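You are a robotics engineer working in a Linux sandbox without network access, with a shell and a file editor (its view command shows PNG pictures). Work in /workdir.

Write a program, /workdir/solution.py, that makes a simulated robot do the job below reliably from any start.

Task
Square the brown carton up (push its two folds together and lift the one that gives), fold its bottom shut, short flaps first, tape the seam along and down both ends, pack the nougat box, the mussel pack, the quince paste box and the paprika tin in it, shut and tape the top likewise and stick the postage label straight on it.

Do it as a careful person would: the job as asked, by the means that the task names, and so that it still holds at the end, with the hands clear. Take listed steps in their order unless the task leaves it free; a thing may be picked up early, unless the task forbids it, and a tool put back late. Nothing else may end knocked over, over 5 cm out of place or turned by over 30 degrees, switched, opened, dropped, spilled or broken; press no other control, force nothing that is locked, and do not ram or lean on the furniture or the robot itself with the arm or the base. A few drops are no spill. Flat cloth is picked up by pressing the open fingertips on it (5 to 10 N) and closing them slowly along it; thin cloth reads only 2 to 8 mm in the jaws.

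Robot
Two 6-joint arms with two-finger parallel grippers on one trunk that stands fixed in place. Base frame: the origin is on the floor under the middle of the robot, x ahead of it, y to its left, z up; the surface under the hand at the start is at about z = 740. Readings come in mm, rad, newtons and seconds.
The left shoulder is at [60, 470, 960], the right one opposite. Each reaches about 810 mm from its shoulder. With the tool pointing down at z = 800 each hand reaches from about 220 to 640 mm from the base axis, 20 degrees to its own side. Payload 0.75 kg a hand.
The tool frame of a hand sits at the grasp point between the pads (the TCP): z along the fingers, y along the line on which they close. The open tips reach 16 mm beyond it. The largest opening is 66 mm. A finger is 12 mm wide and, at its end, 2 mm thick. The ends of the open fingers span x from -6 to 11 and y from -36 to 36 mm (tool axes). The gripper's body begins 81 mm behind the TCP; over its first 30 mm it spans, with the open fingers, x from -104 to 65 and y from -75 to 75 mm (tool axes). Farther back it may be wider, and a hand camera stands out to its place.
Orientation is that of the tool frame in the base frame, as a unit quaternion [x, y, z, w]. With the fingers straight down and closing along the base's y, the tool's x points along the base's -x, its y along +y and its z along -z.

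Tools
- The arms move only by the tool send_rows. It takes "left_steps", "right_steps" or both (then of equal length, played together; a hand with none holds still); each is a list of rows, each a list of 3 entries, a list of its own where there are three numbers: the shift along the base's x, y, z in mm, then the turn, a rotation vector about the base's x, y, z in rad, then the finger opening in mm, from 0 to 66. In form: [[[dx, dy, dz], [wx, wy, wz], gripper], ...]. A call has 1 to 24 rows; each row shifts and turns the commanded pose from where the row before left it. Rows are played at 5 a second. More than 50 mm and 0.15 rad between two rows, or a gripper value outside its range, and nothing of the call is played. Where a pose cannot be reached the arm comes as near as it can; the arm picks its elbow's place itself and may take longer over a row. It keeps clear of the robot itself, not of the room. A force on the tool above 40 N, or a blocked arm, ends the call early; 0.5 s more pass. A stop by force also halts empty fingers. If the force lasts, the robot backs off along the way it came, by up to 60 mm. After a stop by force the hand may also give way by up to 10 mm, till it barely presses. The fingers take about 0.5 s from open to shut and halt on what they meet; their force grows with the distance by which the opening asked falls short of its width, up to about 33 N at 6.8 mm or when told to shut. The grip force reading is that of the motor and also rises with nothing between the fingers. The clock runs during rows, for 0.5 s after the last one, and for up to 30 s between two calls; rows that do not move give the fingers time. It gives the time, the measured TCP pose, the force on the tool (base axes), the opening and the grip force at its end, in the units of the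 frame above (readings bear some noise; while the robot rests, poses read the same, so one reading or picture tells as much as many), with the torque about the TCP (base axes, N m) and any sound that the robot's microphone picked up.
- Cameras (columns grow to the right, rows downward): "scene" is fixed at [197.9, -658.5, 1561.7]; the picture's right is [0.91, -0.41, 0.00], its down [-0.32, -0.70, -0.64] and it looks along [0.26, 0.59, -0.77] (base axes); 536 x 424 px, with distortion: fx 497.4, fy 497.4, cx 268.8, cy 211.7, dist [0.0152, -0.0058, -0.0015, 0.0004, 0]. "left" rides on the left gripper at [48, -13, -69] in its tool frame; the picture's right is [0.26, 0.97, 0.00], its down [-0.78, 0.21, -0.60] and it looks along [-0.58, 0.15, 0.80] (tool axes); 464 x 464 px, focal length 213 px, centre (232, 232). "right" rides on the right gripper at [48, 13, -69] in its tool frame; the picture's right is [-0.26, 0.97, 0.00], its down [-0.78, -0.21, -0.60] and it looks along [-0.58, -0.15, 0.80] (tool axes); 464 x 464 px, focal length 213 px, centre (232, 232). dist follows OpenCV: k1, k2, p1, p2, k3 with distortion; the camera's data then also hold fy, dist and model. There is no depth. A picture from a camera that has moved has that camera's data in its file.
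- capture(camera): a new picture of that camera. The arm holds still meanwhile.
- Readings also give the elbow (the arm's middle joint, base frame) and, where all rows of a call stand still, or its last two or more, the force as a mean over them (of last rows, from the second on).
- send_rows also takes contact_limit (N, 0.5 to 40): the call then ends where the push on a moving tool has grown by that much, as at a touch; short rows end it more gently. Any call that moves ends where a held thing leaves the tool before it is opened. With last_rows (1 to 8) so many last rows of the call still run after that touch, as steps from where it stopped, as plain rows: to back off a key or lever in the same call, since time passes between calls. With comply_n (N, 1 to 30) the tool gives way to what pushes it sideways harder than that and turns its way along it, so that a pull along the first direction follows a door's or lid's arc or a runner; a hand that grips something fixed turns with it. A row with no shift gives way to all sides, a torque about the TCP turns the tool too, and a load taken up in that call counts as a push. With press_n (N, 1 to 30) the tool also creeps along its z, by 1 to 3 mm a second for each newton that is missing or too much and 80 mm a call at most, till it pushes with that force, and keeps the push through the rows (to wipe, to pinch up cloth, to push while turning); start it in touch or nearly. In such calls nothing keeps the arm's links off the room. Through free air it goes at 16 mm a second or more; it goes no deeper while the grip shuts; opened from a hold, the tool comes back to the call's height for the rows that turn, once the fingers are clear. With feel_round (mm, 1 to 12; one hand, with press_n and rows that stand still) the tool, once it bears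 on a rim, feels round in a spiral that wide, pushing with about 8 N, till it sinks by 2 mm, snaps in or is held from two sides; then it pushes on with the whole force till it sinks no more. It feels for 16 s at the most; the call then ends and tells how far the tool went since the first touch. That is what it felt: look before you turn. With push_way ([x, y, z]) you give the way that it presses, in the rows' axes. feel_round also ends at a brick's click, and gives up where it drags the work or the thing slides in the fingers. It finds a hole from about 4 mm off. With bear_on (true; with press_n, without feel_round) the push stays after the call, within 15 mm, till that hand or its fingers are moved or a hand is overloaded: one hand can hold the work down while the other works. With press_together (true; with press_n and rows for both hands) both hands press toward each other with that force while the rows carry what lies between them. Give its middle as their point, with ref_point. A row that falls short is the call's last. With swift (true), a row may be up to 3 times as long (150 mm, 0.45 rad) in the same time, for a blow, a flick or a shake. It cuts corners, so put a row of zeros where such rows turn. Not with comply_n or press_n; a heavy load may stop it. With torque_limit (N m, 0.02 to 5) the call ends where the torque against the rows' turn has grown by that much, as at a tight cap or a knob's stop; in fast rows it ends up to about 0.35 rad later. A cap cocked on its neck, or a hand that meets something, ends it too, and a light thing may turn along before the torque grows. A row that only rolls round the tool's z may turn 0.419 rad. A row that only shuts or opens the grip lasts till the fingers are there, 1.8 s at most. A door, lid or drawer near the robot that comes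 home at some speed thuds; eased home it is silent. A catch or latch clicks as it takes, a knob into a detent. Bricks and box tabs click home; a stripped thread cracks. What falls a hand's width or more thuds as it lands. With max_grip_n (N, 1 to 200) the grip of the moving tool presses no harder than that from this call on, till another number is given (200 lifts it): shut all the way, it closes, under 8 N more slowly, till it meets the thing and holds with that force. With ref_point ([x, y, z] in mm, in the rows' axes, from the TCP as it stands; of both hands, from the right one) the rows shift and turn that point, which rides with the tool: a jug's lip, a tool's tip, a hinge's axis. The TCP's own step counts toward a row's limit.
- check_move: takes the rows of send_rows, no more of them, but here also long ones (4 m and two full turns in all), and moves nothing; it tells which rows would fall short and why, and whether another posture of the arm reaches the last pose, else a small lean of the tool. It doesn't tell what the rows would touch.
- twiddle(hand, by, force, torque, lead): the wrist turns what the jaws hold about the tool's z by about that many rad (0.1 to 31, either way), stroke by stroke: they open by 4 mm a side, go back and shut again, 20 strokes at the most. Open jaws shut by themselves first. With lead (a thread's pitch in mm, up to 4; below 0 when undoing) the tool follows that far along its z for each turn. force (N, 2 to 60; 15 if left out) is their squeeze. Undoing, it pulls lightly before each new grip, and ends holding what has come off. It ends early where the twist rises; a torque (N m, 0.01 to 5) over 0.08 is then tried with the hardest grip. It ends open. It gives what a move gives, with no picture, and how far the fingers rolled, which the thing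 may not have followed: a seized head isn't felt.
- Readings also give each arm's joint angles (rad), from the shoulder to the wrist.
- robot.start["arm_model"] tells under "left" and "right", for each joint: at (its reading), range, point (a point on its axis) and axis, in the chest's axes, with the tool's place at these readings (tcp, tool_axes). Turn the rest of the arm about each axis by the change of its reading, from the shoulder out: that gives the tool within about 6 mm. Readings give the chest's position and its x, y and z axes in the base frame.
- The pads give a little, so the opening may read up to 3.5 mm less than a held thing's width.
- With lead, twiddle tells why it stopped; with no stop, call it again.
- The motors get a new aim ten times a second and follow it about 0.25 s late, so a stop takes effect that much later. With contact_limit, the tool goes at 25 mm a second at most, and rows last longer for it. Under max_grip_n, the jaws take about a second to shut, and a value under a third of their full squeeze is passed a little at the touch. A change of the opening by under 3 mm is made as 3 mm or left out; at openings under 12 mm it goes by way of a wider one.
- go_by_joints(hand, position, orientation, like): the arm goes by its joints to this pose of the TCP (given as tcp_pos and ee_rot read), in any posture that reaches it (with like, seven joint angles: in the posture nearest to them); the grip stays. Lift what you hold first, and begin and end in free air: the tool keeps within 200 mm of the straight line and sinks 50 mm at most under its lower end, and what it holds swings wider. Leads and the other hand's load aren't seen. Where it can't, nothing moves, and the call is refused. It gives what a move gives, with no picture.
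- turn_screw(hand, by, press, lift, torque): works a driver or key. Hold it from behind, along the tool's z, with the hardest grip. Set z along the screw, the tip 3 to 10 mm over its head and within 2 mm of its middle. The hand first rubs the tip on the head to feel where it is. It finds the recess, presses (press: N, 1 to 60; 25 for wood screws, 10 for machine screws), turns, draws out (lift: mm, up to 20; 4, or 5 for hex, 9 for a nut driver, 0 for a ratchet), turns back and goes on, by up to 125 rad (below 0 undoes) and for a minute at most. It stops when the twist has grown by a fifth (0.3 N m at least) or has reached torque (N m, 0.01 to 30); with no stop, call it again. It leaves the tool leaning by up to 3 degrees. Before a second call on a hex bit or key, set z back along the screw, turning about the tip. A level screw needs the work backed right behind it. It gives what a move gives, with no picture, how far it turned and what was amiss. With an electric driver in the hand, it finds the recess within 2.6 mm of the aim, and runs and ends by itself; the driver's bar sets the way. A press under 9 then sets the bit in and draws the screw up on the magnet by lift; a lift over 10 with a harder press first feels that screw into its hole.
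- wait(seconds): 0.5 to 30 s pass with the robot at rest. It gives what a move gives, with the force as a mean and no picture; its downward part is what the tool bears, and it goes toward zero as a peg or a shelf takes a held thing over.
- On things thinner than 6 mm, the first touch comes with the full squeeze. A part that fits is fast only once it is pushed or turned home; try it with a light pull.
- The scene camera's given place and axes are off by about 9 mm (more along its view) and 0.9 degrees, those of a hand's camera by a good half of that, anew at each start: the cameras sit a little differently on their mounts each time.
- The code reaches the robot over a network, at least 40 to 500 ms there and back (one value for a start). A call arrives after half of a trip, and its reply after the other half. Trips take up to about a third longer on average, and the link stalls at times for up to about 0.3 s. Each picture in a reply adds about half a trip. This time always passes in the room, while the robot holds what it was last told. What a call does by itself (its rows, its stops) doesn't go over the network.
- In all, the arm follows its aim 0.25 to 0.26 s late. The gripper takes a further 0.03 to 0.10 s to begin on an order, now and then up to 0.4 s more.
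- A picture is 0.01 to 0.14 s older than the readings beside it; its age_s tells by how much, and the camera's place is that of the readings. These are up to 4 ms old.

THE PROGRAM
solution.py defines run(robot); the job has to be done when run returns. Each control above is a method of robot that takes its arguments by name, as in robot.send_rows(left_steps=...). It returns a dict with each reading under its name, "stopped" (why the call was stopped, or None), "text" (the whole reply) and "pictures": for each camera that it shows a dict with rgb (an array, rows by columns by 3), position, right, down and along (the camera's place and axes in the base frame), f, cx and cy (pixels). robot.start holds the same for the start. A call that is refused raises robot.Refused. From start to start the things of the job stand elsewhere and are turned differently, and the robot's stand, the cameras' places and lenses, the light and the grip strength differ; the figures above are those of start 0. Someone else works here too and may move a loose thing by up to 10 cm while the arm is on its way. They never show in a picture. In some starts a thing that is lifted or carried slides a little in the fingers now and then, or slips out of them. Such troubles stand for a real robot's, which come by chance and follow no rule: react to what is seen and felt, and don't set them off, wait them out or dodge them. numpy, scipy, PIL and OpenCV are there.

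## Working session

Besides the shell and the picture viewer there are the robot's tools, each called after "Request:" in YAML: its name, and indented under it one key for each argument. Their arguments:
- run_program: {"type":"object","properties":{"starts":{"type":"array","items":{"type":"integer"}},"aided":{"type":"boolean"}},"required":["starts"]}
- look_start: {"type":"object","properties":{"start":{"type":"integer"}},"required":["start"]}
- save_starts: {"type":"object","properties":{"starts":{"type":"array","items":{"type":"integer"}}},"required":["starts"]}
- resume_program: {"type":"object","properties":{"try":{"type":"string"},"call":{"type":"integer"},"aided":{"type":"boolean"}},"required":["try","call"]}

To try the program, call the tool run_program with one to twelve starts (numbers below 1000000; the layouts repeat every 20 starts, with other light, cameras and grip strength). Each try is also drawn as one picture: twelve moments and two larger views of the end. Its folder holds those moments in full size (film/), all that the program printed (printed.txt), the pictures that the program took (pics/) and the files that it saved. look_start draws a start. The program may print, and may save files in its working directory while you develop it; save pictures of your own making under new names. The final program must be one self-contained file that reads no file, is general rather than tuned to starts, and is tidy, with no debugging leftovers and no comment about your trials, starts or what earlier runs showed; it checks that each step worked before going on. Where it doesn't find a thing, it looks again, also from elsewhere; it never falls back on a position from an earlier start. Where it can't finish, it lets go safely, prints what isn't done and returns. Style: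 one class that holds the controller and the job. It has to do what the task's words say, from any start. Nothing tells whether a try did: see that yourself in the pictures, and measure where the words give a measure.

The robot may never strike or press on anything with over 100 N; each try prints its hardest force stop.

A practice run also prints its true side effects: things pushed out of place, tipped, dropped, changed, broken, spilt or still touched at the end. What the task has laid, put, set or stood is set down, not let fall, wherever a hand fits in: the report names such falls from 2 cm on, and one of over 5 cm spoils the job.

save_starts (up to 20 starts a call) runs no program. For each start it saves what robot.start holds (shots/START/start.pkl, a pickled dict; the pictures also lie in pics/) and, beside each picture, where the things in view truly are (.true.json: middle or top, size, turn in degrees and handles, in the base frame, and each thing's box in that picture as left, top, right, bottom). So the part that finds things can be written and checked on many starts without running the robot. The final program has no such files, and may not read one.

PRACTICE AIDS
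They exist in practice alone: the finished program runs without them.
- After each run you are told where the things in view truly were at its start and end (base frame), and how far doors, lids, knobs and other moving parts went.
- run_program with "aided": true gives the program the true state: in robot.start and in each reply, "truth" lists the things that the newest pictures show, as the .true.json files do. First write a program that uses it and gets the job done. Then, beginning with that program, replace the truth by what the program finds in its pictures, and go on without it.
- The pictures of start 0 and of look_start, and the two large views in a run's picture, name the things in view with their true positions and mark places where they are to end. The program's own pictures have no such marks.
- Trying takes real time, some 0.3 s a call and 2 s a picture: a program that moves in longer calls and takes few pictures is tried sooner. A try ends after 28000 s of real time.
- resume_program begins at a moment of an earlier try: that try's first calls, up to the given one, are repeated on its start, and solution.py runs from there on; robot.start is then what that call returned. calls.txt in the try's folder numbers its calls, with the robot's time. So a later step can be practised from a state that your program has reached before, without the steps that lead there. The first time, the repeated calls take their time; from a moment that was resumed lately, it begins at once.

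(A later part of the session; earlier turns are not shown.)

```bash
cd /workdir; cat src/30_eyes.py src/35_handling.py
```

```text
    # ------------------------------------------------------------------ looking

    def view(self, camera, picture):
        """A picture with its camera's data, and with the parts that show the robot's arms marked."""
        focal, centre = vec(picture["f"], picture.get("fy", picture["f"])), vec(picture["cx"], picture["cy"])
        pos, rot = vec(*picture["position"]), np.column_stack([picture[axis] for axis in ("right", "down", "along")])
        view = Record(camera=camera, rgb=picture["rgb"], focal=focal, centre=centre, mount=(pos, rot))
        inside = np.ones(view.rgb.shape[:2], np.float32)
        if "dist" in picture:
            lens = np.array([[focal[0], 0, centre[0]], [0, focal[1], centre[1]], [0, 0, 1]]), vec(*picture["dist"])
            view.rgb, inside = cv2.undistort(view.rgb, *lens), cv2.erode(cv2.undistort(inside, *lens), np.ones((7, 7)))
        if camera in SIDE:
            tool_pos, tool_rot = self.read_pose(camera)
            view.mount, view.joints = ((pos - tool_pos) @ tool_rot, tool_rot.T @ rot), self.reading(camera)
        view.pos, view.rot = true_camera(view, self.errors[camera])
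        balls = []
        for hand in SIDE:
            centres, radii, _ = self.balls(hand, self.joints(hand), self.gap(hand))
            upper_arm = np.linspace(shoulder(hand), links(hand, self.joints(hand))[0], 8)
            balls += [np.column_stack([centres, 1.05 * radii + 3]), np.insert(upper_arm, 3, 55, axis=1)]
        balls = np.vstack(balls)
        view.clear = open_sight(view, balls[:, :3], balls[:, 3]) * (inside > 0.99)
        return self.develop(view) if self.white else view

    def develop(self, view):
        view.pos, view.rot = true_camera(view, self.errors[view.camera])
        white, gain = self.white[view.camera]
        view.tone = (tones(view.rgb) - white) * gain
        view.edges = edge_fields(view)
        return view

    def snapshot(self, camera):
        return self.view(camera, self.call("capture", camera=camera)["pictures"][camera])

    def camera_poses(self, hand, eye, rot):
        """The tool poses that put a hand's camera at places."""
        rot = rot @ self.mount[hand][1].T
        return eye - rot @ self.mount[hand][0], rot

    def peek(self, hand, target, azimuth, elevation=55.0, distance=300.0):
        """Takes a picture of target from about that side of it and that far off."""
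        aside, higher, roll = grid([-40, -20, 0, 20, 40], [-12, 0, 12, 24], np.arange(0, 360, 30))
        ways = tilted(np.maximum(90 - elevation - higher, 5), azimuth + aside + 180)
        rot = frame(ways, x=np.cross(ways, Z)) @ spin(Z, roll) @ spin(-X, 16)
        pos, rot = self.camera_poses(hand, target - distance * ways, rot)
        stroke = self.choose(hand, pos[:, None], rot[:, None], np.abs(aside) / 30 + np.abs(higher) / 15, 40, 15)
        self.begin(stroke, busy=self.pushing())
        return self.snapshot(hand)

    def look(self, target, attempt=0, hands=SIDE, distance=300.0):
        """Pictures of a place from the hands that are free and can get there, and from the scene camera."""
        views = []
        for hand in hands:
            if hand not in self.held and not self.push[hand].any():
                azimuth = 180 + SIDE[hand] * (55, 100, 20)[attempt % 3]
                try:
                    views.append(self.peek(hand, target, azimuth, (55, 62, 70)[attempt % 3], distance))
                except RuntimeError:
                    continue
        return views + [self.snapshot("scene")]

    def survey(self):
        """Looks all over the table, and learns from the pictures how the joints and the cameras are off."""
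        self.world["unknown table"] = box((600, 0, TABLE + 40), (2000, 2400, 170))
        self.world["unknown back"] = box((800, 0, TABLE + 110), (400, 2400, 330))
        for hand in SIDE:
            self.mount[hand] = self.view(hand, self.robot.start["pictures"][hand]).mount
            self.by_joints(hand, self.joints(hand))
        self.rest("right")
        views = []
        for hand in SIDE:
            for *eye, x, y, roll in SURVEY[hand]:
                rot = frame(vec(x, y, TABLE) - eye, y=-X) @ spin(Z, roll)
                self.travel(hand, inverse(hand, *self.camera_poses(hand, vec(*eye), rot)))
                views.append(self.snapshot(hand))
            self.rest(hand)
        views.append(self.snapshot("scene"))
        self.errors = calibrate(views, matches(views))
        self.offset = {hand: self.errors[hand][:6] for hand in SIDE}
        self.white = {camera: colour_cast([v for v in views if v.camera == camera]) for camera in CAMERAS}
        del self.world["unknown table"], self.world["unknown back"]
        self.map_table([self.develop(view) for view in views])

    def map_table(self, views):
        """Finds everything on the table."""
        def find(shape, low, high, z, yaws, tries=4):
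            return search(shape, views, low, high, self.table + z, np.arange(*yaws), tries)

        shapes = {name: solid(*GOODS[name]) for name in GOODS}
        fits = {name: find(shape, (180, -250), (720, 500), TRAY, (0, 180, 15)) for name, shape in shapes.items()}
        heights = [refine(shapes[name], fit.place, views, True, 1).place[2] - TRAY for name, fit in fits.items()]
        shapes["label"], shapes["gun"] = label_shape(), gun_shape()
        fits["label"] = find(shapes["label"], (180, -250), (720, 500), TRAY + FEEDER[2], (0, 360, 12))
        heights += [refine(shapes["label"], fits["label"].place, views, True, 1).place[2] - TRAY - FEEDER[2]] * 2
        fits["gun"] = find(shapes["gun"], (250, -850), (680, -250), TRAY + 29, (0, 360, 10))
        self.table = np.median(heights)
        self.world["table"] = box((600, 0, self.table - 50), (2000, 2400, 100))
        for name, fit in fits.items():
            fit = refine(shapes[name], fit.place + (self.table - TABLE) * vec(0, 0, 1, 0), views, first=1)
            self.note(name, shapes[name], fit.place)
        middle = np.mean([self.things[name].place[:2] for name in (*GOODS, "label")], 0)
        for name, size, near in (("board of goods", (235, 330, TRAY), middle),
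                                 ("board of gun", (330, 160, TRAY), self.things["gun"].place[:2])):
            place = find(tray_shape(size), near - 60, near + 60, 0, (0, 180, 6), 8).place
            self.world[name] = box(place[:3] + TRAY / 2 * Z, size, spin(Z, place[3]))
        basin = find(tray_shape((220, 300, 70), "yellow"), (600, -600), (950, 500), 0, (-30, 30, 6))
        if basin.edge > 0.25:
            for name, size in (("basin", (225, 305, 75)), ("basin cloth", (170, 200, 120))):
                self.world[name] = box(basin.place[:3] + size[2] / 2 * Z, size, spin(Z, basin.place[3]))
        leaflet = find(leaflet_shape(), (480, -600), (850, 300), 0, (-30, 30, 5))
        if leaflet.edge > 0.3:
            self.world["leaflet"] = leaflet_box(leaflet.place)
        self.table_edge = find(table_edge_shape(), (100, -200), (400, -199), 0, (0, 1)).place[0]
        self.place_flat(find(flat_shape(), (250, -550), (680, 150), 0, (0, 360, 6)))

    def note(self, name, shape, place):
        """Records where a thing is."""
        self.things[name] = Record(shape=shape, place=place)
        pos, rot = place[:3], spin(Z, place[3])
        if name == "gun":
            self.world.update(gun_boxes(pos, rot))
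        elif name == "label":
            self.world["label"] = box(pos, (*LABEL, 1), rot)
            if pos[2] < self.table + TRAY + FEEDER[2] + 8:
                self.world["feeder"] = box(pos + rot @ vec(26, 0, -FEEDER[2] / 2), FEEDER, rot)
        else:
            self.world[name] = box(pos + shape.boxes[0].centre, 2 * shape.boxes[0].half, rot)

    def grounded(self, name, place):
        """A thing's place, with the height of what it lies on there."""
        if name == "label":
            return place
        floors = [self.world["board of goods"], self.world["board of gun"]]
        raised = self.within(place) or any(box_distance(b, vec(*place[:2], b.centre[2])) < 0 for b in floors)
        return vec(*place[:2], self.table + TRAY * raised + 29 * (name == "gun"), place[3])

    def within(self, place):
        """Whether a place lies, seen from above, within the standing carton's walls."""
        off = np.abs((place[:3] - self.carton.pos) @ self.carton.rot[:, ::2])
        return self.carton.rot[2, 1] > 0.9 and (off < (LENGTH / 2, WIDTH / 2)).all()

    def spot(self, name, views, fell_at=None):
        """Finds a thing again in some views, where it was or not far off; gives how far it has moved, or None."""
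        def doubtful(fit, edge):
            return fit.edge < edge or (fit.colour < 0.1 and (fit.edge < 0.58 or norm(fit.place[:2] - thing.place[:2]) > 12))

        thing = self.things[name]
        fit = changed(refine(thing.shape, thing.place, views), shape=thing.shape)
        if doubtful(fit, 0.5):
            near, span = (thing.place[:2], 130) if fell_at is None else (fell_at[:2], 190)
            for shape in sides_up(*GOODS[name]) if name in GOODS and fell_at is not None else [thing.shape]:
                other = search(shape, views, near - span, near + span, thing.place[2], np.arange(0, 360, 12))
                other = changed(refine(shape, self.grounded(name, other.place), views), shape=shape)
                fit = max(fit, other, key=lambda fit: fit.score)
        if doubtful(fit, 0.38) or fit.score < 0.55:
            return None
        self.note(name, fit.shape, fit.place)
        return norm(fit.place[:2] - thing.place[:2]) + abs(wrap(fit.place[3] - thing.place[3], 180))

    def find_again(self, name, fell_at=None):
        """Looks for a thing from one side after another until it is found."""
        views = []
        for attempt in range(4):
            near = self.things[name].place[:3] if fell_at is None else vec(*fell_at[:2], self.table)
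            views += self.look(near, attempt, distance=300 + 30 * attempt)
            if self.spot(name, views, near if attempt else fell_at) is not None:
                return
        raise RuntimeError(f"the {name} is not to be found")

    def imagine(self, carton):
        self.world.update(carton_boxes(carton))
        for name, b in self.inside.items():
            self.world["carton with " + name] = box(carton.pos + carton.rot @ b.centre, 2 * b.half, carton.rot @ b.rot)

    def believe(self, carton):
        self.carton = carton
        self.imagine(carton)

    def place_flat(self, fit):
        self.believe(Record(pos=fit.place[:3] + BOARD * Z, rot=spin(Z, fit.place[3]), angle=0.0, flaps=np.zeros((2, 4))))

    def see_flat(self):
        """Finds the carton while it lies flat; tells whether it does."""
        near, views = self.carton.pos[:2], []
        for attempt in range(2):
            views += self.look(vec(*near, self.table), attempt, distance=340)
            yaws = heading(self.carton.rot[:, 0]) + np.arange(-48, 49, 6)
            fit = search(flat_shape(), views, near - 130, near + 130, self.table, yaws)
            if fit.edge > 0.42 and fit.colour > 0.2:
                self.place_flat(fit)
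                return True
        return False

    def see_carton(self, hands=SIDE, **freedom):
        """Finds the carton, which should be much as it is thought to be."""
        self.believe(set_on(self.carton, self.table))
        views = []
        for attempt, (reach, swing) in enumerate(((64 if len(self.taped) > 1 else 24, 12), (72, 28))):
            views += self.look(self.carton.pos + 30 * Z, attempt, hands, 320)
            carton = self.match_carton([self.carton], views, reach=reach, swing=swing, **freedom)
            if carton.score > (LIKELY if attempt else SURE):
                self.believe(carton)
                return carton
        raise RuntimeError("the carton is not as it should be")

    def check_carton(self, views):
        """Raises an error if the views show the carton elsewhere than it is thought to be.

        Where a closer look has just put the carton back at the same place, that counts.
        """
        def differ(one, other):
            return norm(carton_points(one) - carton_points(other)).mean() > 9

        carton = self.match_carton([self.carton], views, reach=0, swing=0)
        if carton.score < LIKELY and (self.doubted is None or differ(self.doubted, self.carton)):
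            other = self.match_carton([self.carton], views, reach=104, swing=20)
            carton = other if other.score > carton.score + 0.1 else carton
        if carton.score > SURE and differ(carton, self.carton):
            self.doubted = self.carton
            self.believe(carton)
            raise RuntimeError("the carton has moved")

    def see_anyhow(self, before, *midway):
        """Finds the carton when it may be as it should be after a step, as it was midway or before, or have fallen."""
        guesses = [self.carton, *midway] + [before] * (before is not self.carton)
        if any(guess.angle < 60 and abs(guess.rot[2, 1]) < 0.5 for guess in guesses) and self.see_flat():
            return
        guesses = [set_on(changed(guess, angle=max(guess.angle, 45.0)), self.table) for guess in guesses]
        fallen = [set_on(way, self.table) for way in tipped(guesses[-1])]
        freedom = dict(loose={BOTTOM, TOP} - self.taped, shear=20 * (before.flaps[BOTTOM].max() < 60))
        self.world["carton somewhere"] = box(before.pos, (300, 300, 2 * (self.table + 250 - before.pos[2])))
        views = []
        try:
            for attempt, (reach, swing) in enumerate(((48, 12), (96, 28), (136, 44))):
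                views += self.look(before.pos * [1, 1, 0] + (self.table + 100) * Z, attempt, distance=360)
                best = self.match_carton(guesses, views, reach=reach, swing=swing, **freedom)
                if attempt and best.score < SURE:
                    other = self.match_carton(fallen, views, reach=reach, swing=swing)
                    best = other if other.score > best.score + 0.04 else best
                if best.score > (SURE, SURE, LIKELY)[attempt]:
                    self.believe(best)
                    return
        finally:
            del self.world["carton somewhere"]
        raise RuntimeError("the carton is not to be found")

    def match_carton(self, guesses, views, **freedom):
        """The best fit near any of the guesses; of several, one counts more or less as the bottom's tape shows on it."""
        fits = [fit_carton(guess, views, **freedom) for guess in guesses]
        if len(fits) > 1 and BOTTOM in self.sealed:
            fits = [changed(fit, score=fit.score + 0.08 * np.sum(np.array(tape_shares(fit, BOTTOM, views)) - 0.5)) for fit in fits]
        return max(fits, key=lambda fit: fit.score)
    # ------------------------------------------------------------------ taking things and letting go
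    # A stroke that takes a thing begins: over it, close to it, at it, lifted a little, lifted clear.

    def approach(self, name, plan):
        """Brings a hand close to a thing, with a last look on the way; gives the stroke that plan made for it."""
        for _ in range(4):
            stroke = plan()
            self.begin(stroke, busy=self.pushing())
            moved = self.spot(name, [self.snapshot(stroke.hand)])
            if moved is None:
                self.find_again(name)
            elif moved < 15:
                stroke, before = plan(), stroke
                if stroke.hand == before.hand and np.abs(stroke.q[0] - before.q[0]).max() < 0.6:
                    self.trace([stroke], [1])
                    self.settle(stroke.hand, tolerance=1.5)
                    return stroke
        raise RuntimeError(f"the {name} cannot be got at")

    def set_about(self, *strokes):
        """Takes hands to the starts of strokes at the carton, and makes sure that it has stayed where it was."""
        self.begin(*strokes)
        self.settle(*(stroke.hand for stroke in strokes))
        self.check_carton([self.snapshot(camera) for camera in CAMERAS])

    def pinch_flap(self):
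        self.set_grip("right", 0, max_grip_n=200)
        if not 0.8 < self.gap("right") < 8:
            self.set_grip("right", 36)
            raise RuntimeError("the flap was missed")

    def grasp(self, name, stroke, width, force, balls):
        """Goes on to a thing, grips it and lifts it."""
        hand = stroke.hand
        self.trace([stroke], [2], 10)
        if norm(self.pose(hand)[0] - stroke.pos[2]) > 9:
            raise RuntimeError(f"the fingers did not get round the {name}")
        self.settle(hand)
        self.set_grip(hand, 0, 5, max_grip_n=force)
        if abs(self.gap(hand) - width) > 4.5:
            self.set_grip(hand, stroke.opening)
            raise RuntimeError(f"the {name} was missed")
        self.held[hand], self.load[hand] = name, balls
        if name != "gun" or name not in self.homes:
            self.homes[name] = stroke, self.things[name]
        self.world = {key: b for key, b in self.world.items() if not key.startswith(name)}
        self.trace([stroke], [3], 6)
        self.trace([stroke], [4], 15)

    def let_go(self, hand, opening):
        self.set_grip(hand, opening, 4)
        self.unload(hand)

    def unload(self, hand):
        self.load[hand], self.point[hand] = np.zeros((0, 4)), TIP
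        return self.held.pop(hand)

    def put_back(self, hand):
        """Sets what a hand holds down where it was taken from; the gun, where it lay at first."""
        name = self.held[hand]
        stroke, thing = self.homes[name]
        self.travel(hand, stroke.q[4], pace=0.7)
        self.trace([stroke], [3])
        self.settle(hand)
        self.glide({hand: [(stroke.pos[2] - 3 * Z, stroke.rot[2])]}, 6)
        self.let_go(hand, stroke.opening)
        self.note(name, thing.shape, thing.place)
        self.trace([stroke], [1, 0])

    def withdraw(self, hand):
        """Stops a hand pushing or pinching, and backs it off by the freest way."""
        if self.push[hand].any():
            self.press({hand: np.zeros(3)}, 2)
        if hand not in self.held:
            self.point[hand] = TIP
        if hand not in self.held and self.gap(hand) > 1.5 and self.grip[hand] < OPEN:
            self.set_grip(hand, min(self.gap(hand) + 25, OPEN))
        pos, rot = self.goal(hand)
        if self.clearance(hand, self.joints(hand)) > 30:
            return
        back = -rot[:, 2]
        ways = unit(np.array([Z, back, Z + back, Z + 2 * back * [1, 1, 0], 3 * Z + back]))
        q = inverse(hand, pos + ways[:, None] * np.linspace(5, 70, 14)[:, None], np.broadcast_to(rot, (5, 14, 3, 3)),
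                    self.aim[hand][4] + self.offset[hand][4] < 0)
        room = self.clearance(hand, np.nan_to_num(q))
        merit = np.where(np.isnan(q).any((1, 2)), -np.inf, (room + 4 * np.minimum(room, 0)).mean(-1) + 6 * ways[:, 2])
        self.shift(hand, 70 * ways[np.argmax(merit)], step=15)

    def free_hands(self):
        """Gets both hands clear and empty; gives the things that have slipped from them, and where."""
        lost = [(self.tip(hand), self.unload(hand)) for hand in list(self.held)
                if self.held[hand] != "label" and self.gap(hand) < 10]
        for step in (self.withdraw, self.withdraw, self.put_back):
            for hand in ("right", "left"):
                if step == self.withdraw or hand in self.held:
                    with suppress(*self.troubles):
                        step(hand)
        return lost

    def attempt(self, step, *arguments):
        """Tries a step; where it fails, frees the hands and looks how things stand.

        A step for which no way was found makes the plans from then on accept a little less room.
        """
        before, readings = self.carton, self.now
        try:
            step(*arguments)
        except self.troubles as trouble:
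            print(f"{step.__name__}: {trouble}")
            self.daring = min(self.daring + 3 * (self.now is readings), 9)
            for point, name in self.free_hands():
                self.find_again(name, point)
            self.see_anyhow(before)
```

```bash
cd /workdir; cat src/40_places.py src/50_square.py
```

```text
    # ------------------------------------------------------------------ finding room for the carton

    def room_for(self, points):
        """How far sets of points stay from the other things, and from hanging too far over the table's edge."""
        room = np.where(points[..., 2] < self.table + 15, points[..., 0] - self.table_edge + 40, 100)
        for name, b in self.world.items():
            if not name.startswith(("carton", "table")):
                room = np.minimum(room, box_distance(b, points))
        return room.min(-1)

    def strain(self, plan, carton):
        """How hard it would be to carry out a plan with the carton there."""
        room = self.room_for(carton_points(carton))
        self.imagine(carton)
        try:
            return sum(stroke.strain for stroke in plan(carton)) + 0.2 * max(25 - room, 0) if room > -3 else np.inf
        except RuntimeError:
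            return np.inf
        finally:
            self.imagine(self.carton)

    def best_place(self, plan, usual, spread):
        """The carton at the place (x, y, yaw) that suits a plan best, here or about the usual one, and the strain there."""
        points = carton_points(put_at(self.carton, 0, 0, 0))
        here = vec(*self.carton.pos[:2], usual[2] + wrap(heading(self.carton.rot[:, 0]) - usual[2], 180))
        best, least, spread = here, self.strain(plan, self.carton), vec(*spread)
        for turn_of_search in range(12):
            wide = np.isinf(least) or not turn_of_search
            places = self.rng.normal(size=(900, 3)) * spread * np.linspace(0, 1, 900)[:, None] ** 0.25
            places += np.array([usual, usual, here] * 300) if wide else best
            room = self.room_for(placed(points, np.insert(places, 2, 0, axis=1)))
            for place in places[room > 3][:40 if wide else 16]:
                strain = self.strain(plan, put_at(self.carton, *place))
                if strain < least:
                    best, least = place, strain
            self.daring = min(self.daring + 3 * (np.isinf(least) and turn_of_search > 5), 9)
            spread = spread * (1 if np.isinf(least) else 0.6)
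            if spread[1] < 8:
                break
        if np.isinf(least):
            raise RuntimeError("there is no room to work on the carton")
        return best, least

    def bring(self, plan, move, usual, spread=(35, 60, 10), slack=2.5):
        """Moves the carton until it stands well for a plan."""
        place, least = self.best_place(plan, usual, spread)
        for attempt in range(7):
            if self.strain(plan, self.carton) < least + slack + attempt:
                return
            self.attempt(move, put_at(self.carton, *place))

    def reach_toward(self, plan, target):
        """Plans to move the carton to a target, or else as near as it can go; gives where to, and the strokes."""
        def to_go(carton):
            return norm(carton.pos - target.pos) + 150 * norm(rotvec(carton.rot @ target.rot.T))

        def room(carton):
            return min(self.room_for(carton_points(on_the_way(self.carton, carton, part))) for part in (0.25, 0.5, 0.75, 1))

        stops = [on_the_way(self.carton, target, part) for part in (1, 0.75, 0.5, 0.3)]
        stops += [put_at(stop, *vec(*stop.pos[:2], heading(stop.rot[:, 0])) + self.rng.normal(size=3) * (25, 25, 5))
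                  for stop in stops * 12]
        least = min(room(self.carton), 2) - 2
        for there in sorted(stops, key=to_go):
            if to_go(there) < 0.85 * to_go(self.carton) and room(there) > least:
                with suppress(RuntimeError):
                    return there, plan(self.carton, there)
        raise RuntimeError("the carton cannot be moved there")

    def plan_drag(self, carton, target, hands=SIDE):
        """A fingertip of each hand presses on top of the carton; the right one alone can shift it, but not turn it."""
        strokes, tops = [], [top_spots(on_the_way(carton, target, part)) for part in (0, 0, 0, 0.5, 1, 1)]
        off = tops[0] - tops[0].mean(0)
        cost = (norm(off).max() - norm(off)) / 60 if len(hands) > 1 else norm(off)
        for hand in hands:
            rot, tilt, _, _ = tool_options([5, 18, 28, 37, 46], heading(carton.pos - shoulder(hand)) + np.arange(-80, 81, 20))
            i, k = grid(np.arange(len(rot)), np.arange(len(off)))
            pos = np.stack([touching(top[k] + z * Z, Z, rot[i]) for top, z in zip(tops, (50, 8, 0, 0, 0, 60))], 1)
            strokes.append(self.choose(hand, pos, rot[i, None], tilt[i] / 15 + cost[k], 15, opening=0,
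                                       touch=("table", "carton", "board"), beside=strokes and strokes[0]))
            taken = off[k[strokes[-1].index]]
            cost = np.where(norm(off - taken) > 100, norm(off + taken) / 50, np.inf)
        return strokes

    def drag(self, target):
        """Slides the flat or the shut carton over the table under the fingertips."""
        try:
            there, strokes = self.reach_toward(self.plan_drag, target)
        except RuntimeError:
            there, strokes = self.reach_toward(lambda *ends: self.plan_drag(*ends, ["right"]),
                                               changed(target, rot=self.carton.rot))
        hands = [stroke.hand for stroke in strokes]
        self.set_about(*strokes)
        self.trace(strokes, [1])
        self.settle(*hands)
        self.trace(strokes, [2], 3, pushes=dict.fromkeys(hands, -(11 if self.inside else 5) * Z))
        self.trace(strokes, [3, 4], 8)
        self.believe(there)
        self.press(dict.fromkeys(hands, np.zeros(3)), 2)
        self.trace(strokes, [5])
        if there.angle < 20:
            self.see_anyhow(there)
        else:
            self.see_carton()

    def plan_carry(self, carton, target):
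        end, poses, costs = upper_end(carton), [], []
        side, skew, roll = grid([-40, -20, 0, 20, 40], [-45, -30, -15, 0, 15, 30, 45], [0, 180])
        for index in (FRONT, BACK):
            path = []
            for part, lift, back in ((0, 0, 40), (0, 0, 0), (0, 6, 0), (0.33, 6, 0), (0.67, 6, 0), (1, 6, 0), (1, 0, 0),
                                     (1, 0, 45)):
                f = flap(on_the_way(carton, target, part), end, index)
                rot = astride(f, skew, roll)
                pos = f.hinge + f.way * (FLAP - 12) + f.out * BOARD / 2 + np.outer(side, f.along)
                path.append((pos + lift * Z - back * rot[..., 2], rot))
            poses.append(stacked(path))
            costs.append(crowding("right", *path[1], carton) + np.abs(skew) / 30 + np.abs(side) / 30)
        pos, rot = map(np.concatenate, zip(*poses))
        return self.choose("right", pos, rot, np.concatenate(costs), opening=36, ignore=("carton",))

    def carry(self, target):
        """Moves the open carton by one of its long flaps."""
        there, stroke = self.reach_toward(self.plan_carry, target)
        self.set_about(stroke)
        self.trace([stroke], [1], 15)
        self.pinch_flap()
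        self.trace([stroke], range(2, 7), 15)
        self.believe(there)
        self.set_grip("right", 36)
        self.trace([stroke], [7])
        self.see_carton(loose=[upper_end(there)], shear=10 * (there.flaps[BOTTOM].max() < 60))
    # ------------------------------------------------------------------ squaring the carton up

    def plan_open(self, flat):
        """The left tips stop one fold and later its wall; a tip of the right hand pushes the other fold and lifts it."""
        along, across, _ = flat.rot.T
        fold = flat.pos * [1, 1, 0] + self.table * Z - ((LENGTH + WIDTH) / 2 + 10) * along
        tilt, aside, side, roll = grid([22, 24, 27], np.arange(-40, 41, 10), [-36, -18, 0, 18, 36], [0, 180])
        rot, raised = (frame(np.outer(np.tan(np.radians(lean)), along) + np.outer(np.tan(np.radians(aside)), across) - Z,
                             x=along) @ spin(Z, roll) for lean in (tilt, tilt * 0 + 33))
        left_side = np.outer(side, across)
        low = touching(fold + left_side, -along, rot) + touching(np.zeros(3), Z, rot) + rot @ TIP
        early, late, right_side, roll = grid([12, 18, 24], [25, 35, 45], [-36, 0, 36], [0, 180])
        left, right, cost = [], [], 0.0

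        def pad(ahead, height, part):
            tool = frame(tilted(early + part * (late - early), heading(-along)), y=along)
            point = fold + ahead * along + np.outer(right_side, across) + height * Z
            right.append((point - tool @ (TIP + OPEN / 2 * Y), tool @ spin(Z, roll)))

        for ahead, height in ((377, 45), (377, 0), (352, 0)):
            left.append((low + height * Z, rot))
            pad(ahead, height, 0)
        for angle, push, climb in ((13, 3, 0), (35, 3, 0), (55, 6, 0), (70, 6, 22), (85, 6, 42), (100, 6, 58), (85, 3, 58),
                                   (70, 0, 58), (52, -4, 58)):
            carton = self.opened(flat, angle)
            w = wall(carton, LEFT)
            point = w.middle + left_side + BOARD * w.out + (WIDTH / 2 - climb) * w.along
            left.append((touching(point, w.out, raised), raised) if climb else (low, rot))
            cost = np.maximum(cost, crowding("left", *left[-1], carton))
            way = vec(LENGTH + WIDTH * np.cos(np.radians(angle)), WIDTH * np.sin(np.radians(angle)))
            pad(*(way - push * unit(way) - (0, 5)), np.clip((angle - 14) / 50, 0, 1))
        left.append((left[-1][0] + 70 * Z - 30 * along, raised))
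        pad(LENGTH + 135, 185, 1)
        cost = cost + np.abs(tilt - 24) / 3 + np.abs(aside) / 15 + np.abs(side) / 30
        limits = dict(want=12, least=0, touch=("table", "board"), ignore=("carton",))
        return [self.choose("left", *stacked(left), cost, opening=0, **limits),
                self.choose("right", *stacked(right), np.abs(early - 18) / 6 + np.abs(late - 35) / 15 + np.abs(right_side) / 30,
                            **limits)]

    def opened(self, flat, angle=48.0):
        """The carton as it should lie once it is opened."""
        back = 10 + WIDTH / 2 * (1 - np.cos(np.radians(angle)))
        return set_on(changed(flat, pos=flat.pos - back * flat.rot[:, 0], angle=angle), self.table)

    def buckle(self, strokes, along, height):
        """Squeezes the folds together, the right hand at a height, and lifts one; tells whether the carton gave."""
        def squeeze(force):
            return {"left": force * along - 8 * Z, "right": -force * along}

        def span():
            return norm(self.tip("left") - self.tip("right"))

        right = strokes[1]
        right.pos[:, 2] += height - right.pos[2, 2]
        self.trace(strokes, [1], pushes=squeeze(0))
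        self.trace(strokes, [2], 4)
        for _ in range(3):
            short = height - self.pose("right")[0][2]
            if abs(short) > 0.8:
                right.pos[:, 2] += short * (1 if short > 0 else 0.5)
                self.trace(strokes, [2, 2])
        self.press(squeeze(6))
        flat = span()
        for marks, force in (([3], 12), ([3] * 6, 22), ([4], 5)):
            self.trace(strokes, marks, 6.5, pushes=squeeze(force))
            if self.pose("left")[0][2] > strokes[0].pos[2, 2] + 4.5:
                raise RuntimeError("the left tips went over the fold")
        if span() < flat - 8:
            return True
        self.trace(strokes, [2], 10, pushes=squeeze(0))
        return False

    def open_up(self):
        flat, strokes = self.carton, self.plan_open(self.carton)
        right, along = strokes[1], flat.rot[:, 0]
        self.set_about(*strokes)
        self.point["right"] = TIP + OPEN / 2 * Y * np.sign(along @ right.rot[1] @ Y)
        self.glide({s.hand: [(s.pos[1] + 8 * Z, s.rot[1])] for s in strokes}, 7)
        self.touch_down()
        for stroke in strokes:
            stroke.pos[:, 2] += self.pose(stroke.hand)[0][2] - stroke.pos[1, 2]
        ground = right.pos[1, 2]
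        if not any(self.buckle(strokes, along, ground + higher) for higher in (8.5, 7, 10, 5.5)):
            raise RuntimeError("the carton did not open")
        self.trace(strokes, [5], 7, pushes={"left": -8 * Z, "right": np.zeros(3)})
        if norm(self.pose("right")[0] - right.pos[5]) > 16:
            raise RuntimeError("the carton did not open far")
        self.trace(strokes, [6], 7, pushes={"left": np.zeros(3)})
        self.trace(strokes, [7, 8], 7)
        self.call("wait", seconds=3)
        self.trace(strokes, range(9, 12), 7)
        self.believe(self.opened(flat))
        self.trace(strokes, [12])
        self.point["right"] = TIP
        self.see_carton(shear=30)

    def plan_stand(self, lying, target):
        """The right hand lifts the upper flap of the near end until the carton stands on its far end."""
        along = lying.rot[:, 0]
        far = flap(target, TOP, FRONT)
        pivot = far.hinge + FLAP * far.way
        side, skew, bend, roll = grid([-60, -30, 0, 30], np.arange(-75, 76, 15), np.arange(0, 51, 10), [0, 180])
        start = turned(target, spin(along, 90), pivot)

        def pinch(carton, bend):
            f = flap(carton, BOTTOM, BACK, 0)
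            rot = spin(f.along, bend)
            return (f.hinge + rot @ (f.way * (FLAP - 10) + f.out * BOARD / 2) + np.outer(side, f.along),
                    rot @ astride(f, skew, roll))

        pos, rot = pinch(lying, 0 * bend)[0], pinch(lying, bend)[1]
        path = [(pos - 45 * rot[..., 2], rot), (pos, rot), pinch(lying, bend)]
        for angle in (15, 30, 45, 60, 75, 90):
            carton = turned(target, spin(along, 90 - angle), pivot)
            carton.pos = carton.pos + (lying.pos - start.pos) * max(1 - angle / 60, 0) + 10 * Z * (angle < 60)
            path.append(pinch(carton, bend * max(1 - angle / 45, 0)))
        path.append((path[-1][0] - 45 * path[-1][1][..., 2], path[-1][1]))
        cost = crowding("right", *path[1], lying) + crowding("right", *path[-2], target)
        cost += bend / 12 + 3 * (bend > 30) + np.abs(skew) / 50 + np.abs(side + 15) / 50
        return [self.choose("right", *stacked(path), cost, opening=44, ignore=("carton",))]

    def stood(self, lying):
        carton = set_on(turned(lying, spin(lying.rot[:, 0], -90)), self.table)
        return changed(carton, pos=carton.pos + X * (np.clip(carton.pos[0], self.table_edge + 120, 420) - carton.pos[0]))

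    def stand_up(self):
        target = self.stood(self.carton)
        stroke, = self.plan_stand(self.carton, target)
        self.set_about(stroke)
        self.trace([stroke], [1], 15)
        self.trace([stroke], [2], 5, grips={"right": 14})
        self.pinch_flap()
        self.trace([stroke], range(3, 9), 15)
        self.believe(target)
        self.set_grip("right", 36)
        self.trace([stroke], [9])
        self.see_carton(shear=30)

    def plan_bend(self, carton):
        """The right hand holds the back wall by its flap while the left one pushes the folds well past square."""
        angles = [carton.angle] * 2 + list(np.linspace(carton.angle, 150, 7)[1:]) + [115, 90, 72, 72]
        side, skew, roll = grid([-40, -20, 0, 20], [-30, -15, 0, 15, 30, 45], [0, 180])
        tilt, aside, left_roll = grid([40, 50, 60], [-30, -15, 0, 15, 30], [0, 180])
        right, left, right_cost, left_cost = [], [], 0.0, 0.0
        for j, angle in enumerate(angles):
            there, off = changed(carton, angle=angle), 45 * (j in (0, len(angles) - 1))
            f = flap(there, BOTTOM, BACK, 0)
            rot = astride(f, skew, roll)
            right.append((f.hinge + f.way * (FLAP - 16) + f.out * BOARD / 2 + np.outer(side, f.along)
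                          - off * rot[..., 2], rot))
            f = flap(there, BOTTOM, LEFT, 0)
            rot = frame(tilted(tilt, heading(carton.rot[:, 0] - f.out) + aside), x=-Z) @ spin(Z, left_roll)
            point = f.hinge + 35 * f.way + 36 * f.along + f.out * (BOARD + 10 * (j < 2 or j > 9)) + off * (Z + 0.4 * f.out)
            left.append((touching(point, f.out, rot), rot))
            if j in (1, 4, 7):
                right_cost = np.maximum(right_cost, crowding("right", *right[-1], there))
                left_cost = np.maximum(left_cost, crowding("left", *left[-1], there))
        right = self.choose("right", *stacked(right), right_cost + np.abs(skew - 10) / 30 + np.abs(side + 20) / 40,
                            opening=36, ignore=("carton",))
        left = self.choose("left", *stacked(left), left_cost + np.abs(tilt - 50) / 15 + np.abs(aside) / 30,
                           opening=0, ignore=("carton",), beside=right)
        return [right, left]

    def bend_square(self):
        strokes = self.plan_bend(self.carton)
        self.set_about(*strokes)
        self.trace(strokes, [1], 15)
        self.pinch_flap()
        self.trace(strokes, range(2, 8), 8)
        self.call("wait", seconds=5)
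        self.trace(strokes, range(8, 11), 10)
        self.believe(changed(self.carton, angle=76.0))
        self.set_grip("right", 36)
        self.trace(strokes, [11])
        self.see_carton(shear=20, loose=[BOTTOM])

    def square_up(self):
        def whole_plan(flat):
            lying = self.opened(flat, 42.0)
            return self.plan_open(flat) + self.plan_stand(lying, self.stood(lying))

        for _ in range(12):
            if self.carton.angle < 20 and self.carton.rot[2, 2] > 0.9:
                self.bring(whole_plan, self.drag, (420, -230, -75), (45, 70, 20))
                self.attempt(self.open_up)
            elif self.carton.rot[2, 1] > -0.9:
                self.attempt(self.stand_up)
            elif self.carton.angle < 68:
                self.bring(self.plan_bend, self.carry, (*self.carton.pos[:2], heading(self.carton.rot[:, 0])))
                self.attempt(self.bend_square)
            else:
                return
        raise RuntimeError("the carton does not stand square")
```

```bash
cd /workdir; cat src/60_shut.py src/90_job.py
```

```text
    # ------------------------------------------------------------------ shutting and taping an end

    def plan_crease(self, carton, index):
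        """One finger sweeps a short flap in; then both pinch it against its wall, so that it stays down."""
        end = upper_end(carton)
        upright, start = flap(carton, end, index, 0), min(carton.flaps[end, index], 50)
        axis = np.cross(upright.way, -upright.out)
        side, skew, late_skew, roll = grid([-15, 0, 15], [-20, 0, 20], [-30, -15, 0, 15, 30], [0, 180])
        path, gaps = [], []

        def add(point, tilt, gap, skew, flank=0):
            rot, normal = spin(axis, tilt) @ astride(upright, skew, roll), spin(axis, tilt) @ upright.out
            across = gap / 2 + 0.37 * flank + 2 * (flank > 0)
            path.append((point + np.outer(side, upright.along) + across * normal - (TIP[2] - flank) * rot[..., 2], rot))
            gaps.append(gap)

        for more, least, above, outside in ((0, -90, 45, 6), (0, -90, 10, 6), (10, 12, -8, 0), (20, 30, -8, 0),
                                            (22, 48, -6, 0), (24, 60, -4, 0)):
            f = flap(carton, end, index, max(start + more, least))
            add(f.hinge + BOARD * f.out + FLAP * f.way + above * Z + outside * upright.out, 42, OPEN, skew, 22)
        for angle, tilt, part, spare in ((75, 28, 0, 30), (90, 10, 0.3, 30), (105, -8, 0.7, 30), (122, -20, 1, 12),
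                                         (137, -25, 1, 3), (152 if end == BOTTOM else 148, -25, 1, 0)):
            f = flap(carton, end, index, angle)
            point = f.hinge + BOARD * f.out + (50 if angle < 100 else 46) * f.way
            gap = ((upright.hinge - point) @ upright.out + BOARD + spare) / np.cos(np.radians(tilt))
            add(point - 3 * Z * (angle < 110), tilt, min(OPEN, gap), skew + part * (late_skew - skew))
        for above, tilt in ((-5, -15), (25, -8), (85, -8)):
            add(upright.hinge - 40 * upright.out + above * Z, tilt, OPEN, late_skew)
        pos, rot = stacked(path)
        stroke = self.choose("right", pos, rot, (np.abs(skew) + np.abs(late_skew)) / 20 + np.abs(side) / 30, 14, -5,
                             opening=55, ignore=(f"carton flap {end}{index}",), touch=("carton wall",))
        return changed(stroke, gaps=gaps, opening=OPEN)

    def knead(self, stroke, mark):
        """Goes on to a waypoint while the fingers close on a flap that slides between them."""
        for _ in range(3):
            try:
                self.trace([stroke], [mark], 8, grips={"right": stroke.gaps[mark]})
                return
            except RuntimeError as stop:
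                if "left the tool" not in str(stop):
                    raise

    def crease(self, index):
        stroke, end = self.plan_crease(self.carton, index), upper_end(self.carton)
        self.set_about(stroke)
        self.trace([stroke], [1])
        self.settle("right")
        self.trace([stroke], range(2, 9), 8)
        self.believe(changed(folded(self.carton, end, {index: 88}), angle=88.0))
        for j in (9, 10, 11):
            self.knead(stroke, j)
        self.call("wait", seconds=4)
        self.trace([stroke], [12], 10, grips={"right": OPEN})
        self.trace([stroke], [13, 14])
        self.see_carton(loose=[end], shear=10 * (self.carton.flaps[BOTTOM, 4 - index] < 60))

    def plan_fold(self, carton):
        """Both hands lay the long flaps down together; the left one then goes on to hold them at the seam."""
        end, (top, ahead, left), strokes = upper_end(carton), lid(carton), []
        for hand, tilts, turns, best in (("left", [45, 52, 60, 68], [0, 15, 30], 60), ("right", [35, 45, 55], [-30, -15, 0], 45)):
            index, inward = long_sides(carton)[hand], heading(SIDE[hand] * left)
            rot, tilt, azimuth, _ = tool_options(tilts, inward + vec(*turns))
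            start = min(carton.flaps[end, index], 60)
            pos = [on_flap(flap(carton, end, index, angle), 1, rot) - 4 * Z * (angle == 90)
                   for angle in np.r_[start - 20, start - 20, np.linspace(start, 90, 10)]]
            pos[0] = pos[0] - 50 * rot[..., 2] + 20 * Z
            if hand == "left":
                pos.append(pos[-1] + 13 * Z)
                pos += [touching(top - 50 * ahead + aside * left + above * Z, Z, rot)
                        for aside, above in ((-18, 11), (-18, 0), (-18, 17), (52, 17), (52, 0), (80, 60))]
            else:
                pos.append(pos[-1] + 90 * Z - 40 * left)
            strokes.append(self.choose(hand, np.stack(pos, 1), rot[:, None], np.abs(tilt - best) / 10 + np.abs(azimuth - inward) / 40,
                                       12, 0, opening=0, ignore=(f"carton flap {end}",), touch=("carton wall",)))
        return strokes

    def fold_and_hold(self):
        """Shuts the long flaps and leaves the left hand bearing on them; gives that hand's stroke."""
        end, (left, right) = upper_end(self.carton), self.plan_fold(self.carton)
        self.set_about(right, left)
        self.trace([left, right], [1], 20)
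        self.trace([left, right], range(2, 12), 10, pushes=dict.fromkeys(SIDE, -3 * Z))
        self.press({"right": -16 * Z})
        self.trace([left], [12, 13, 14], 10)
        self.press({"left": -ANCHOR * Z, "right": np.zeros(3)})
        self.believe(changed(folded(self.carton, end, dict.fromkeys(range(4), 90)), angle=90.0))
        self.trace([right], [12])
        carton = self.see_carton(loose={end} - self.taped, hands=["right"])
        if carton.flaps[end, [FRONT, BACK]].min() < 72:
            raise RuntimeError("the long flaps did not shut")
        self.believe(folded(carton, end, dict.fromkeys(range(4), 90)))
        return left

    def plan_gun(self):
        place = self.things["gun"].place
        aside, veer, nod = grid(np.arange(-8, 9, 2), [-15, 0, 15], [-15, 0, 15])
        path = [(placed(GUN_GRIP, place) + vec(*off),
                 spin(Z, place[3] + aside + part * veer) @ spin(Y, part * nod) @ gun_hold())
                for off, part in (((-10, 0, 100), 1), ((-3, 0, 40), 0), ((0, 0, 0), 0), ((0, 0, 20), 0), ((0, 0, 120), 1))]
        return self.choose("right", *stacked(path), np.abs(aside) / 1.5 + (np.abs(veer) + np.abs(nod)) / 15, least=-20,
                           opening=60, touch=("gun", "board of gun"))

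    def take_gun(self):
        self.grasp("gun", self.approach("gun", self.plan_gun), 22, 200, gun_load())
        self.point["right"] = (ROLLER - GUN_GRIP) @ gun_hold()

    def plan_tape(self, carton):
        marks = [(HALF_LONG + 40, 40, 0), (HALF_LONG + 30, -55, 0), (HALF_LONG + 12, 0, 0), (30, 12, 15), (-10, 12, 28),
                 (-40, 12, 42), (-70, 12, 52), (-HALF_LONG, 12, 61), (-HALF_LONG - 18, -38, 61), (-HALF_LONG - 12, -38, 48),
                 (-HALF_LONG - 35, -34, 40)]
        pos, rot = (np.array([column]) for column in zip(*(gun_pose(carton, *mark) for mark in marks)))
        load, self.load["right"] = self.load["right"], gun_load()
        try:
            return self.choose("right", pos, rot, least=-5, opening=22, ignore=("carton", "gun"))
        finally:
            self.load["right"] = load

    def roll_to(self, *marks, step=8.0, push=None):
        """Moves the gun's roller through marks along the seam, above the lid and of lean."""
        self.glide({"right": [gun_pose(self.carton, *mark) for mark in marks]}, step,
                   pushes=None if push is None else {"right": -push * Z})

    def start_tape(self):
        """Rolls the tape up the far wall and onto the lid. The arm and the grip give way, so the roller is led well within the wall."""
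        edge, (top, ahead, _) = HALF_LONG, lid(self.carton)
        self.begin(self.plan_tape(self.carton), busy=("left",))
        self.roll_to((edge + 30, -49, 0), step=20)
        self.settle("right")
        self.heard = ""
        self.roll_to((edge + 14, -49, 0), (edge - 15, -39, 0), step=4)
        self.roll_to((edge - 15, 8, 0), (edge - 15, 16, 2))
        for above in (24, 30, 36, 42):
            self.roll_to((edge - 20, above, 4), step=4)
            if (self.tip("right") - top) @ ahead < edge - 15 and self.gap("right") < 22.4:
                break
        self.roll_to((edge - 30, above, 6))
        self.roll_to((edge - 32, 9, 8), step=4, push=6)
        if "rip" not in self.heard:
            self.roll_to((edge - 20, 60, 8), push=0)
            raise RuntimeError("the tape did not take")

    def run_tape(self, holding):
        """Rolls the tape on along the seam and down the near wall, and cuts it there.

        The roller would catch on the near flap's crease, so it only dabs the tape on there and sets in again below.
        """
        edge = HALF_LONG
        self.roll_to((30, 9, 15), step=12)
        self.taped.add(upper_end(self.carton))
        self.press({"left": np.zeros(3)}, 2)
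        self.trace([holding], [15, 16, 17], 12)
        self.press({"left": -ANCHOR * Z}, 3)
        self.roll_to((-10, 9, 28), (-40, 9, 42), (18 - edge, 9, 58), step=12, push=5)
        self.roll_to((-edge, 9, 61), step=5, push=1)
        self.roll_to((-edge - 18, 9, 61), (-edge - 18, 0, 61), step=5, push=0)
        self.roll_to((3 - edge, 0, 61), step=4)
        self.roll_to((-edge - 15, 0, 61), (-edge - 15, -10, 61), (7 - edge, -10, 61), step=4)
        self.roll_to((7 - edge, -34, 61), (10 - edge, -34, 48), (-edge - 35, -30, 40))
        self.shift("right", vec(-10, 0, 110))
        self.press({"left": np.zeros(3)}, 2)
        self.trace([holding], [18])

    def tape_cover(self):
        """The shares of the seam's halves and of the end walls' rims that show tape, as seen from both ends."""
        top, ahead, left = lid(self.carton)
        views = [self.peek("right", top + way * HALF_LONG * ahead, heading(way * ahead - 0.7 * left), 40, 200) for way in (1, -1)]
        return tape_shares(self.carton, upper_end(self.carton), views)

    def seal(self):
        holding = self.fold_and_hold()
        for tries_left in (2, 1, 0):
            try:
                self.take_gun()
                self.start_tape()
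                break
            except RuntimeError:
                if not tries_left or not self.push["left"].any():
                    raise
                self.withdraw("right")
                if "right" in self.held:
                    self.put_back("right")
        self.run_tape(holding)
        self.put_back("right")
        self.see_carton()
        if min(self.tape_cover(), default=1) < 0.7:
            raise RuntimeError("the tape does not reach down both ends")
        self.sealed.add(upper_end(self.carton))

    def shut(self, end):
        """Folds an end shut, short flaps first, and tapes it."""
        def begun():
            return self.carton.flaps[end, [FRONT, BACK]].max() > 25

        def whole_plan(carton):
            down = folded(changed(carton, angle=90.0), end, {LEFT: 88, RIGHT: 88})
            self.imagine(down)
            strokes = [self.plan_tape(down), *self.plan_fold(down)]
            if not begun():
                strokes += [self.plan_crease(folded(down, end, {index: 0}), index) for index in (RIGHT, LEFT)]
            shut = folded(down, end, dict.fromkeys(range(4), 90))
            if end == BOTTOM:
                return strokes + self.plan_turn(shut)
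            return strokes + [Record(strain=min(self.strain(lambda k: [self.plan_label(k)], shut), 12) / 2)]

        self.bring(whole_plan, self.carry, (375, -165, -20))
        for _ in range(10):
            flaps = self.carton.flaps[end]
            if self.strain(whole_plan, self.carton) == np.inf:
                self.bring(whole_plan, self.drag if flaps[[FRONT, BACK]].min() > 75 else self.carry, (375, -165, -20))
            elif not begun() and flaps[[RIGHT, LEFT]].min() < 78:
                self.attempt(self.crease, RIGHT if flaps[RIGHT] < 78 else LEFT)
            else:
                self.attempt(self.seal)
            if end in self.sealed:
                return
        raise RuntimeError("the end is not shut and taped")

    # ------------------------------------------------------------------ turning the carton over

    def plan_turn(self, carton):
        """The hands squeeze the long walls near the open end; the right one rolls the carton over about the left one's tip."""
        across = carton.rot[:, 2] * np.sign(carton.rot[1, 2])
        ahead, first = np.cross(across, Z), 0 if carton.rot[2, 1] < -0.7 else 90
        ways = [-1, 1] if first == 0 else [np.sign(np.cross(carton.rot[:, 1], Z) @ across)]
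        pivot, rooms = carton.pos + 23 * carton.rot[:, 1], np.full(len(ways), np.inf)
        marks = [(pivot + 60 * Z, 30, first), (pivot, 12, first), (pivot, 0, first)]
        for angle in range(first, 181, 15):
            swept = np.array([(carton_points(carton) - pivot) @ spin(across, way * (angle - first)).T for way in ways])
            height = max(16 - swept[..., 2].min(), np.interp(angle, (0, 90, 180), (120, 148, 120)))
            marks.append((vec(*pivot[:2], self.table + height), 0, angle))
            rooms = np.minimum(rooms, self.room_for(marks[-1][0] + swept))
        low = marks[-1][0] - 52 * Z
        marks += [(low, 0, 180), (low + 20 * Z, 14, 180), (low + 65 * Z, 40, 180)]
        rot, tilt, azimuth, roll = tool_options([45, 52, 60, 68], heading(-across) + vec(-15, 0, 15, 30),
                                                [0, 30, 60, 120, 150, 180, 210, 240, 300, 330])
        pos = np.stack([touching(centre + (HALF_WIDE + off) * across, across, rot) for centre, off, _ in marks], 1)
        cost = leaning_on("left", rot, across, 0) + np.abs(tilt - 55) / 12 + np.abs(azimuth - heading(-across)) / 30
        left = self.choose("left", pos, rot[:, None], cost, opening=0, ignore=("carton",))
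        early, late, aside, k, roll = grid([15, 25, 35], [15, 25, 35], [-20, 0, 20], range(len(ways)), [0, 180])
        way, path, cost = np.array(ways)[k], [], np.where(rooms > 10, np.maximum(28 - rooms, 0) / 4, np.inf)[k]
        for centre, off, angle in marks:
            tips = spin(across, way * angle) @ ahead
            dip = np.tan(np.radians((early if angle < 90 else late) * abs(np.cos(np.radians(angle)))))
            fingers = across - np.outer(dip, Z) + np.outer(np.tan(np.radians(aside * np.sin(np.radians(angle)))), ahead)
            rot = frame(fingers - tips * (fingers * tips).sum(-1, keepdims=True), y=tips) @ spin(Z, roll)
            path.append((touching(centre - (HALF_WIDE + off) * across, -across, rot, OPEN), rot))
        pos, rot = stacked(path)
        cost = cost + leaning_on("right", rot, -across, OPEN).max(-1) + (early + late + np.abs(aside)) / 20
        right = self.choose("right", pos, rot, cost, ignore=("carton",))
        return [left, changed(right, rolled=[set_on(turned(carton, spin(across, way[right.index] * (angle - first)), pivot), self.table)
                                             for angle in range(180, first, -90)])]

    def roll_over(self):
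        start, strokes = self.carton, self.plan_turn(self.carton)
        across, last = start.rot[:, 2] * np.sign(start.rot[1, 2]), len(strokes[0].pos) - 1
        upright, *midway = strokes[1].rolled
        self.set_about(*strokes)
        self.trace(strokes, [1])
        self.settle(*SIDE)
        self.trace(strokes, [2], 5)
        self.press({hand: 18 * SIDE[hand] * across for hand in SIDE})
        for stroke in strokes:
            stroke.pos += across * ((self.pose(stroke.hand)[0] - self.goal(stroke.hand)[0]) @ across)
        self.believe(upright)
        for j in range(3, last - 2):
            self.trace(strokes, [j], 12)
            if sum(SIDE[h] * (self.pose(h)[0] - self.goal(h)[0]) @ across for h in SIDE) > 22:
                self.press({hand: np.zeros(3) for hand in SIDE})
                self.glide({h: [(self.goal(h)[0] - 30 * SIDE[h] * across, self.goal(h)[1])] for h in SIDE})
                raise RuntimeError("the carton slid from the hands")
        self.lower(strokes[0].pos[last - 2, 2])
        self.press({hand: np.zeros(3) for hand in SIDE})
        self.trace(strokes, [last - 1, last])
        self.see_anyhow(start, *midway)

    def lower(self, lowest):
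        """Lowers both hands until the table takes what they hold; fingers driven on down a wall would jam."""
        self.sink(SIDE, 8, pushes={hand: 0.7 * self.push[hand] for hand in SIDE})
        free = self.held_up()
        while self.goal("left")[0][2] > lowest and (self.held_up() - free).min() < 3 and (self.held_up() - free).max() < 7:
            free = np.minimum(free, self.held_up())
            self.sink(SIDE, 4)

    def turn_over(self):
        for _ in range(5):
            if self.carton.rot[2, 1] > 0.9:
                return
            self.bring(self.plan_turn, self.drag, (375, -165, -10), slack=8)
            self.attempt(self.roll_over)
        raise RuntimeError("the carton does not stand on its bottom")
    # ------------------------------------------------------------------ the job

    def steps(self):
        return {"looking over the table": self.survey,
                "squaring the carton up": self.square_up,
                "shutting and taping its bottom": lambda: self.shut(BOTTOM),
                "turning it over": self.turn_over,
                "packing it": self.pack,
                "shutting and taping its top": lambda: self.shut(TOP),
                "sticking the label on": self.stick_label}

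    def work(self):
        steps = self.steps()
        try:
            for name in list(steps):
                steps[name]()
                del steps[name]
        except self.troubles as trouble:
            print(f"Stopped, as {trouble}. Not done: {', '.join(steps)}.")
        self.free_hands()
        for hand in SIDE:
            with suppress(*self.troubles):
                self.rest(hand)


def run(robot):
    Packer(robot).work()
```

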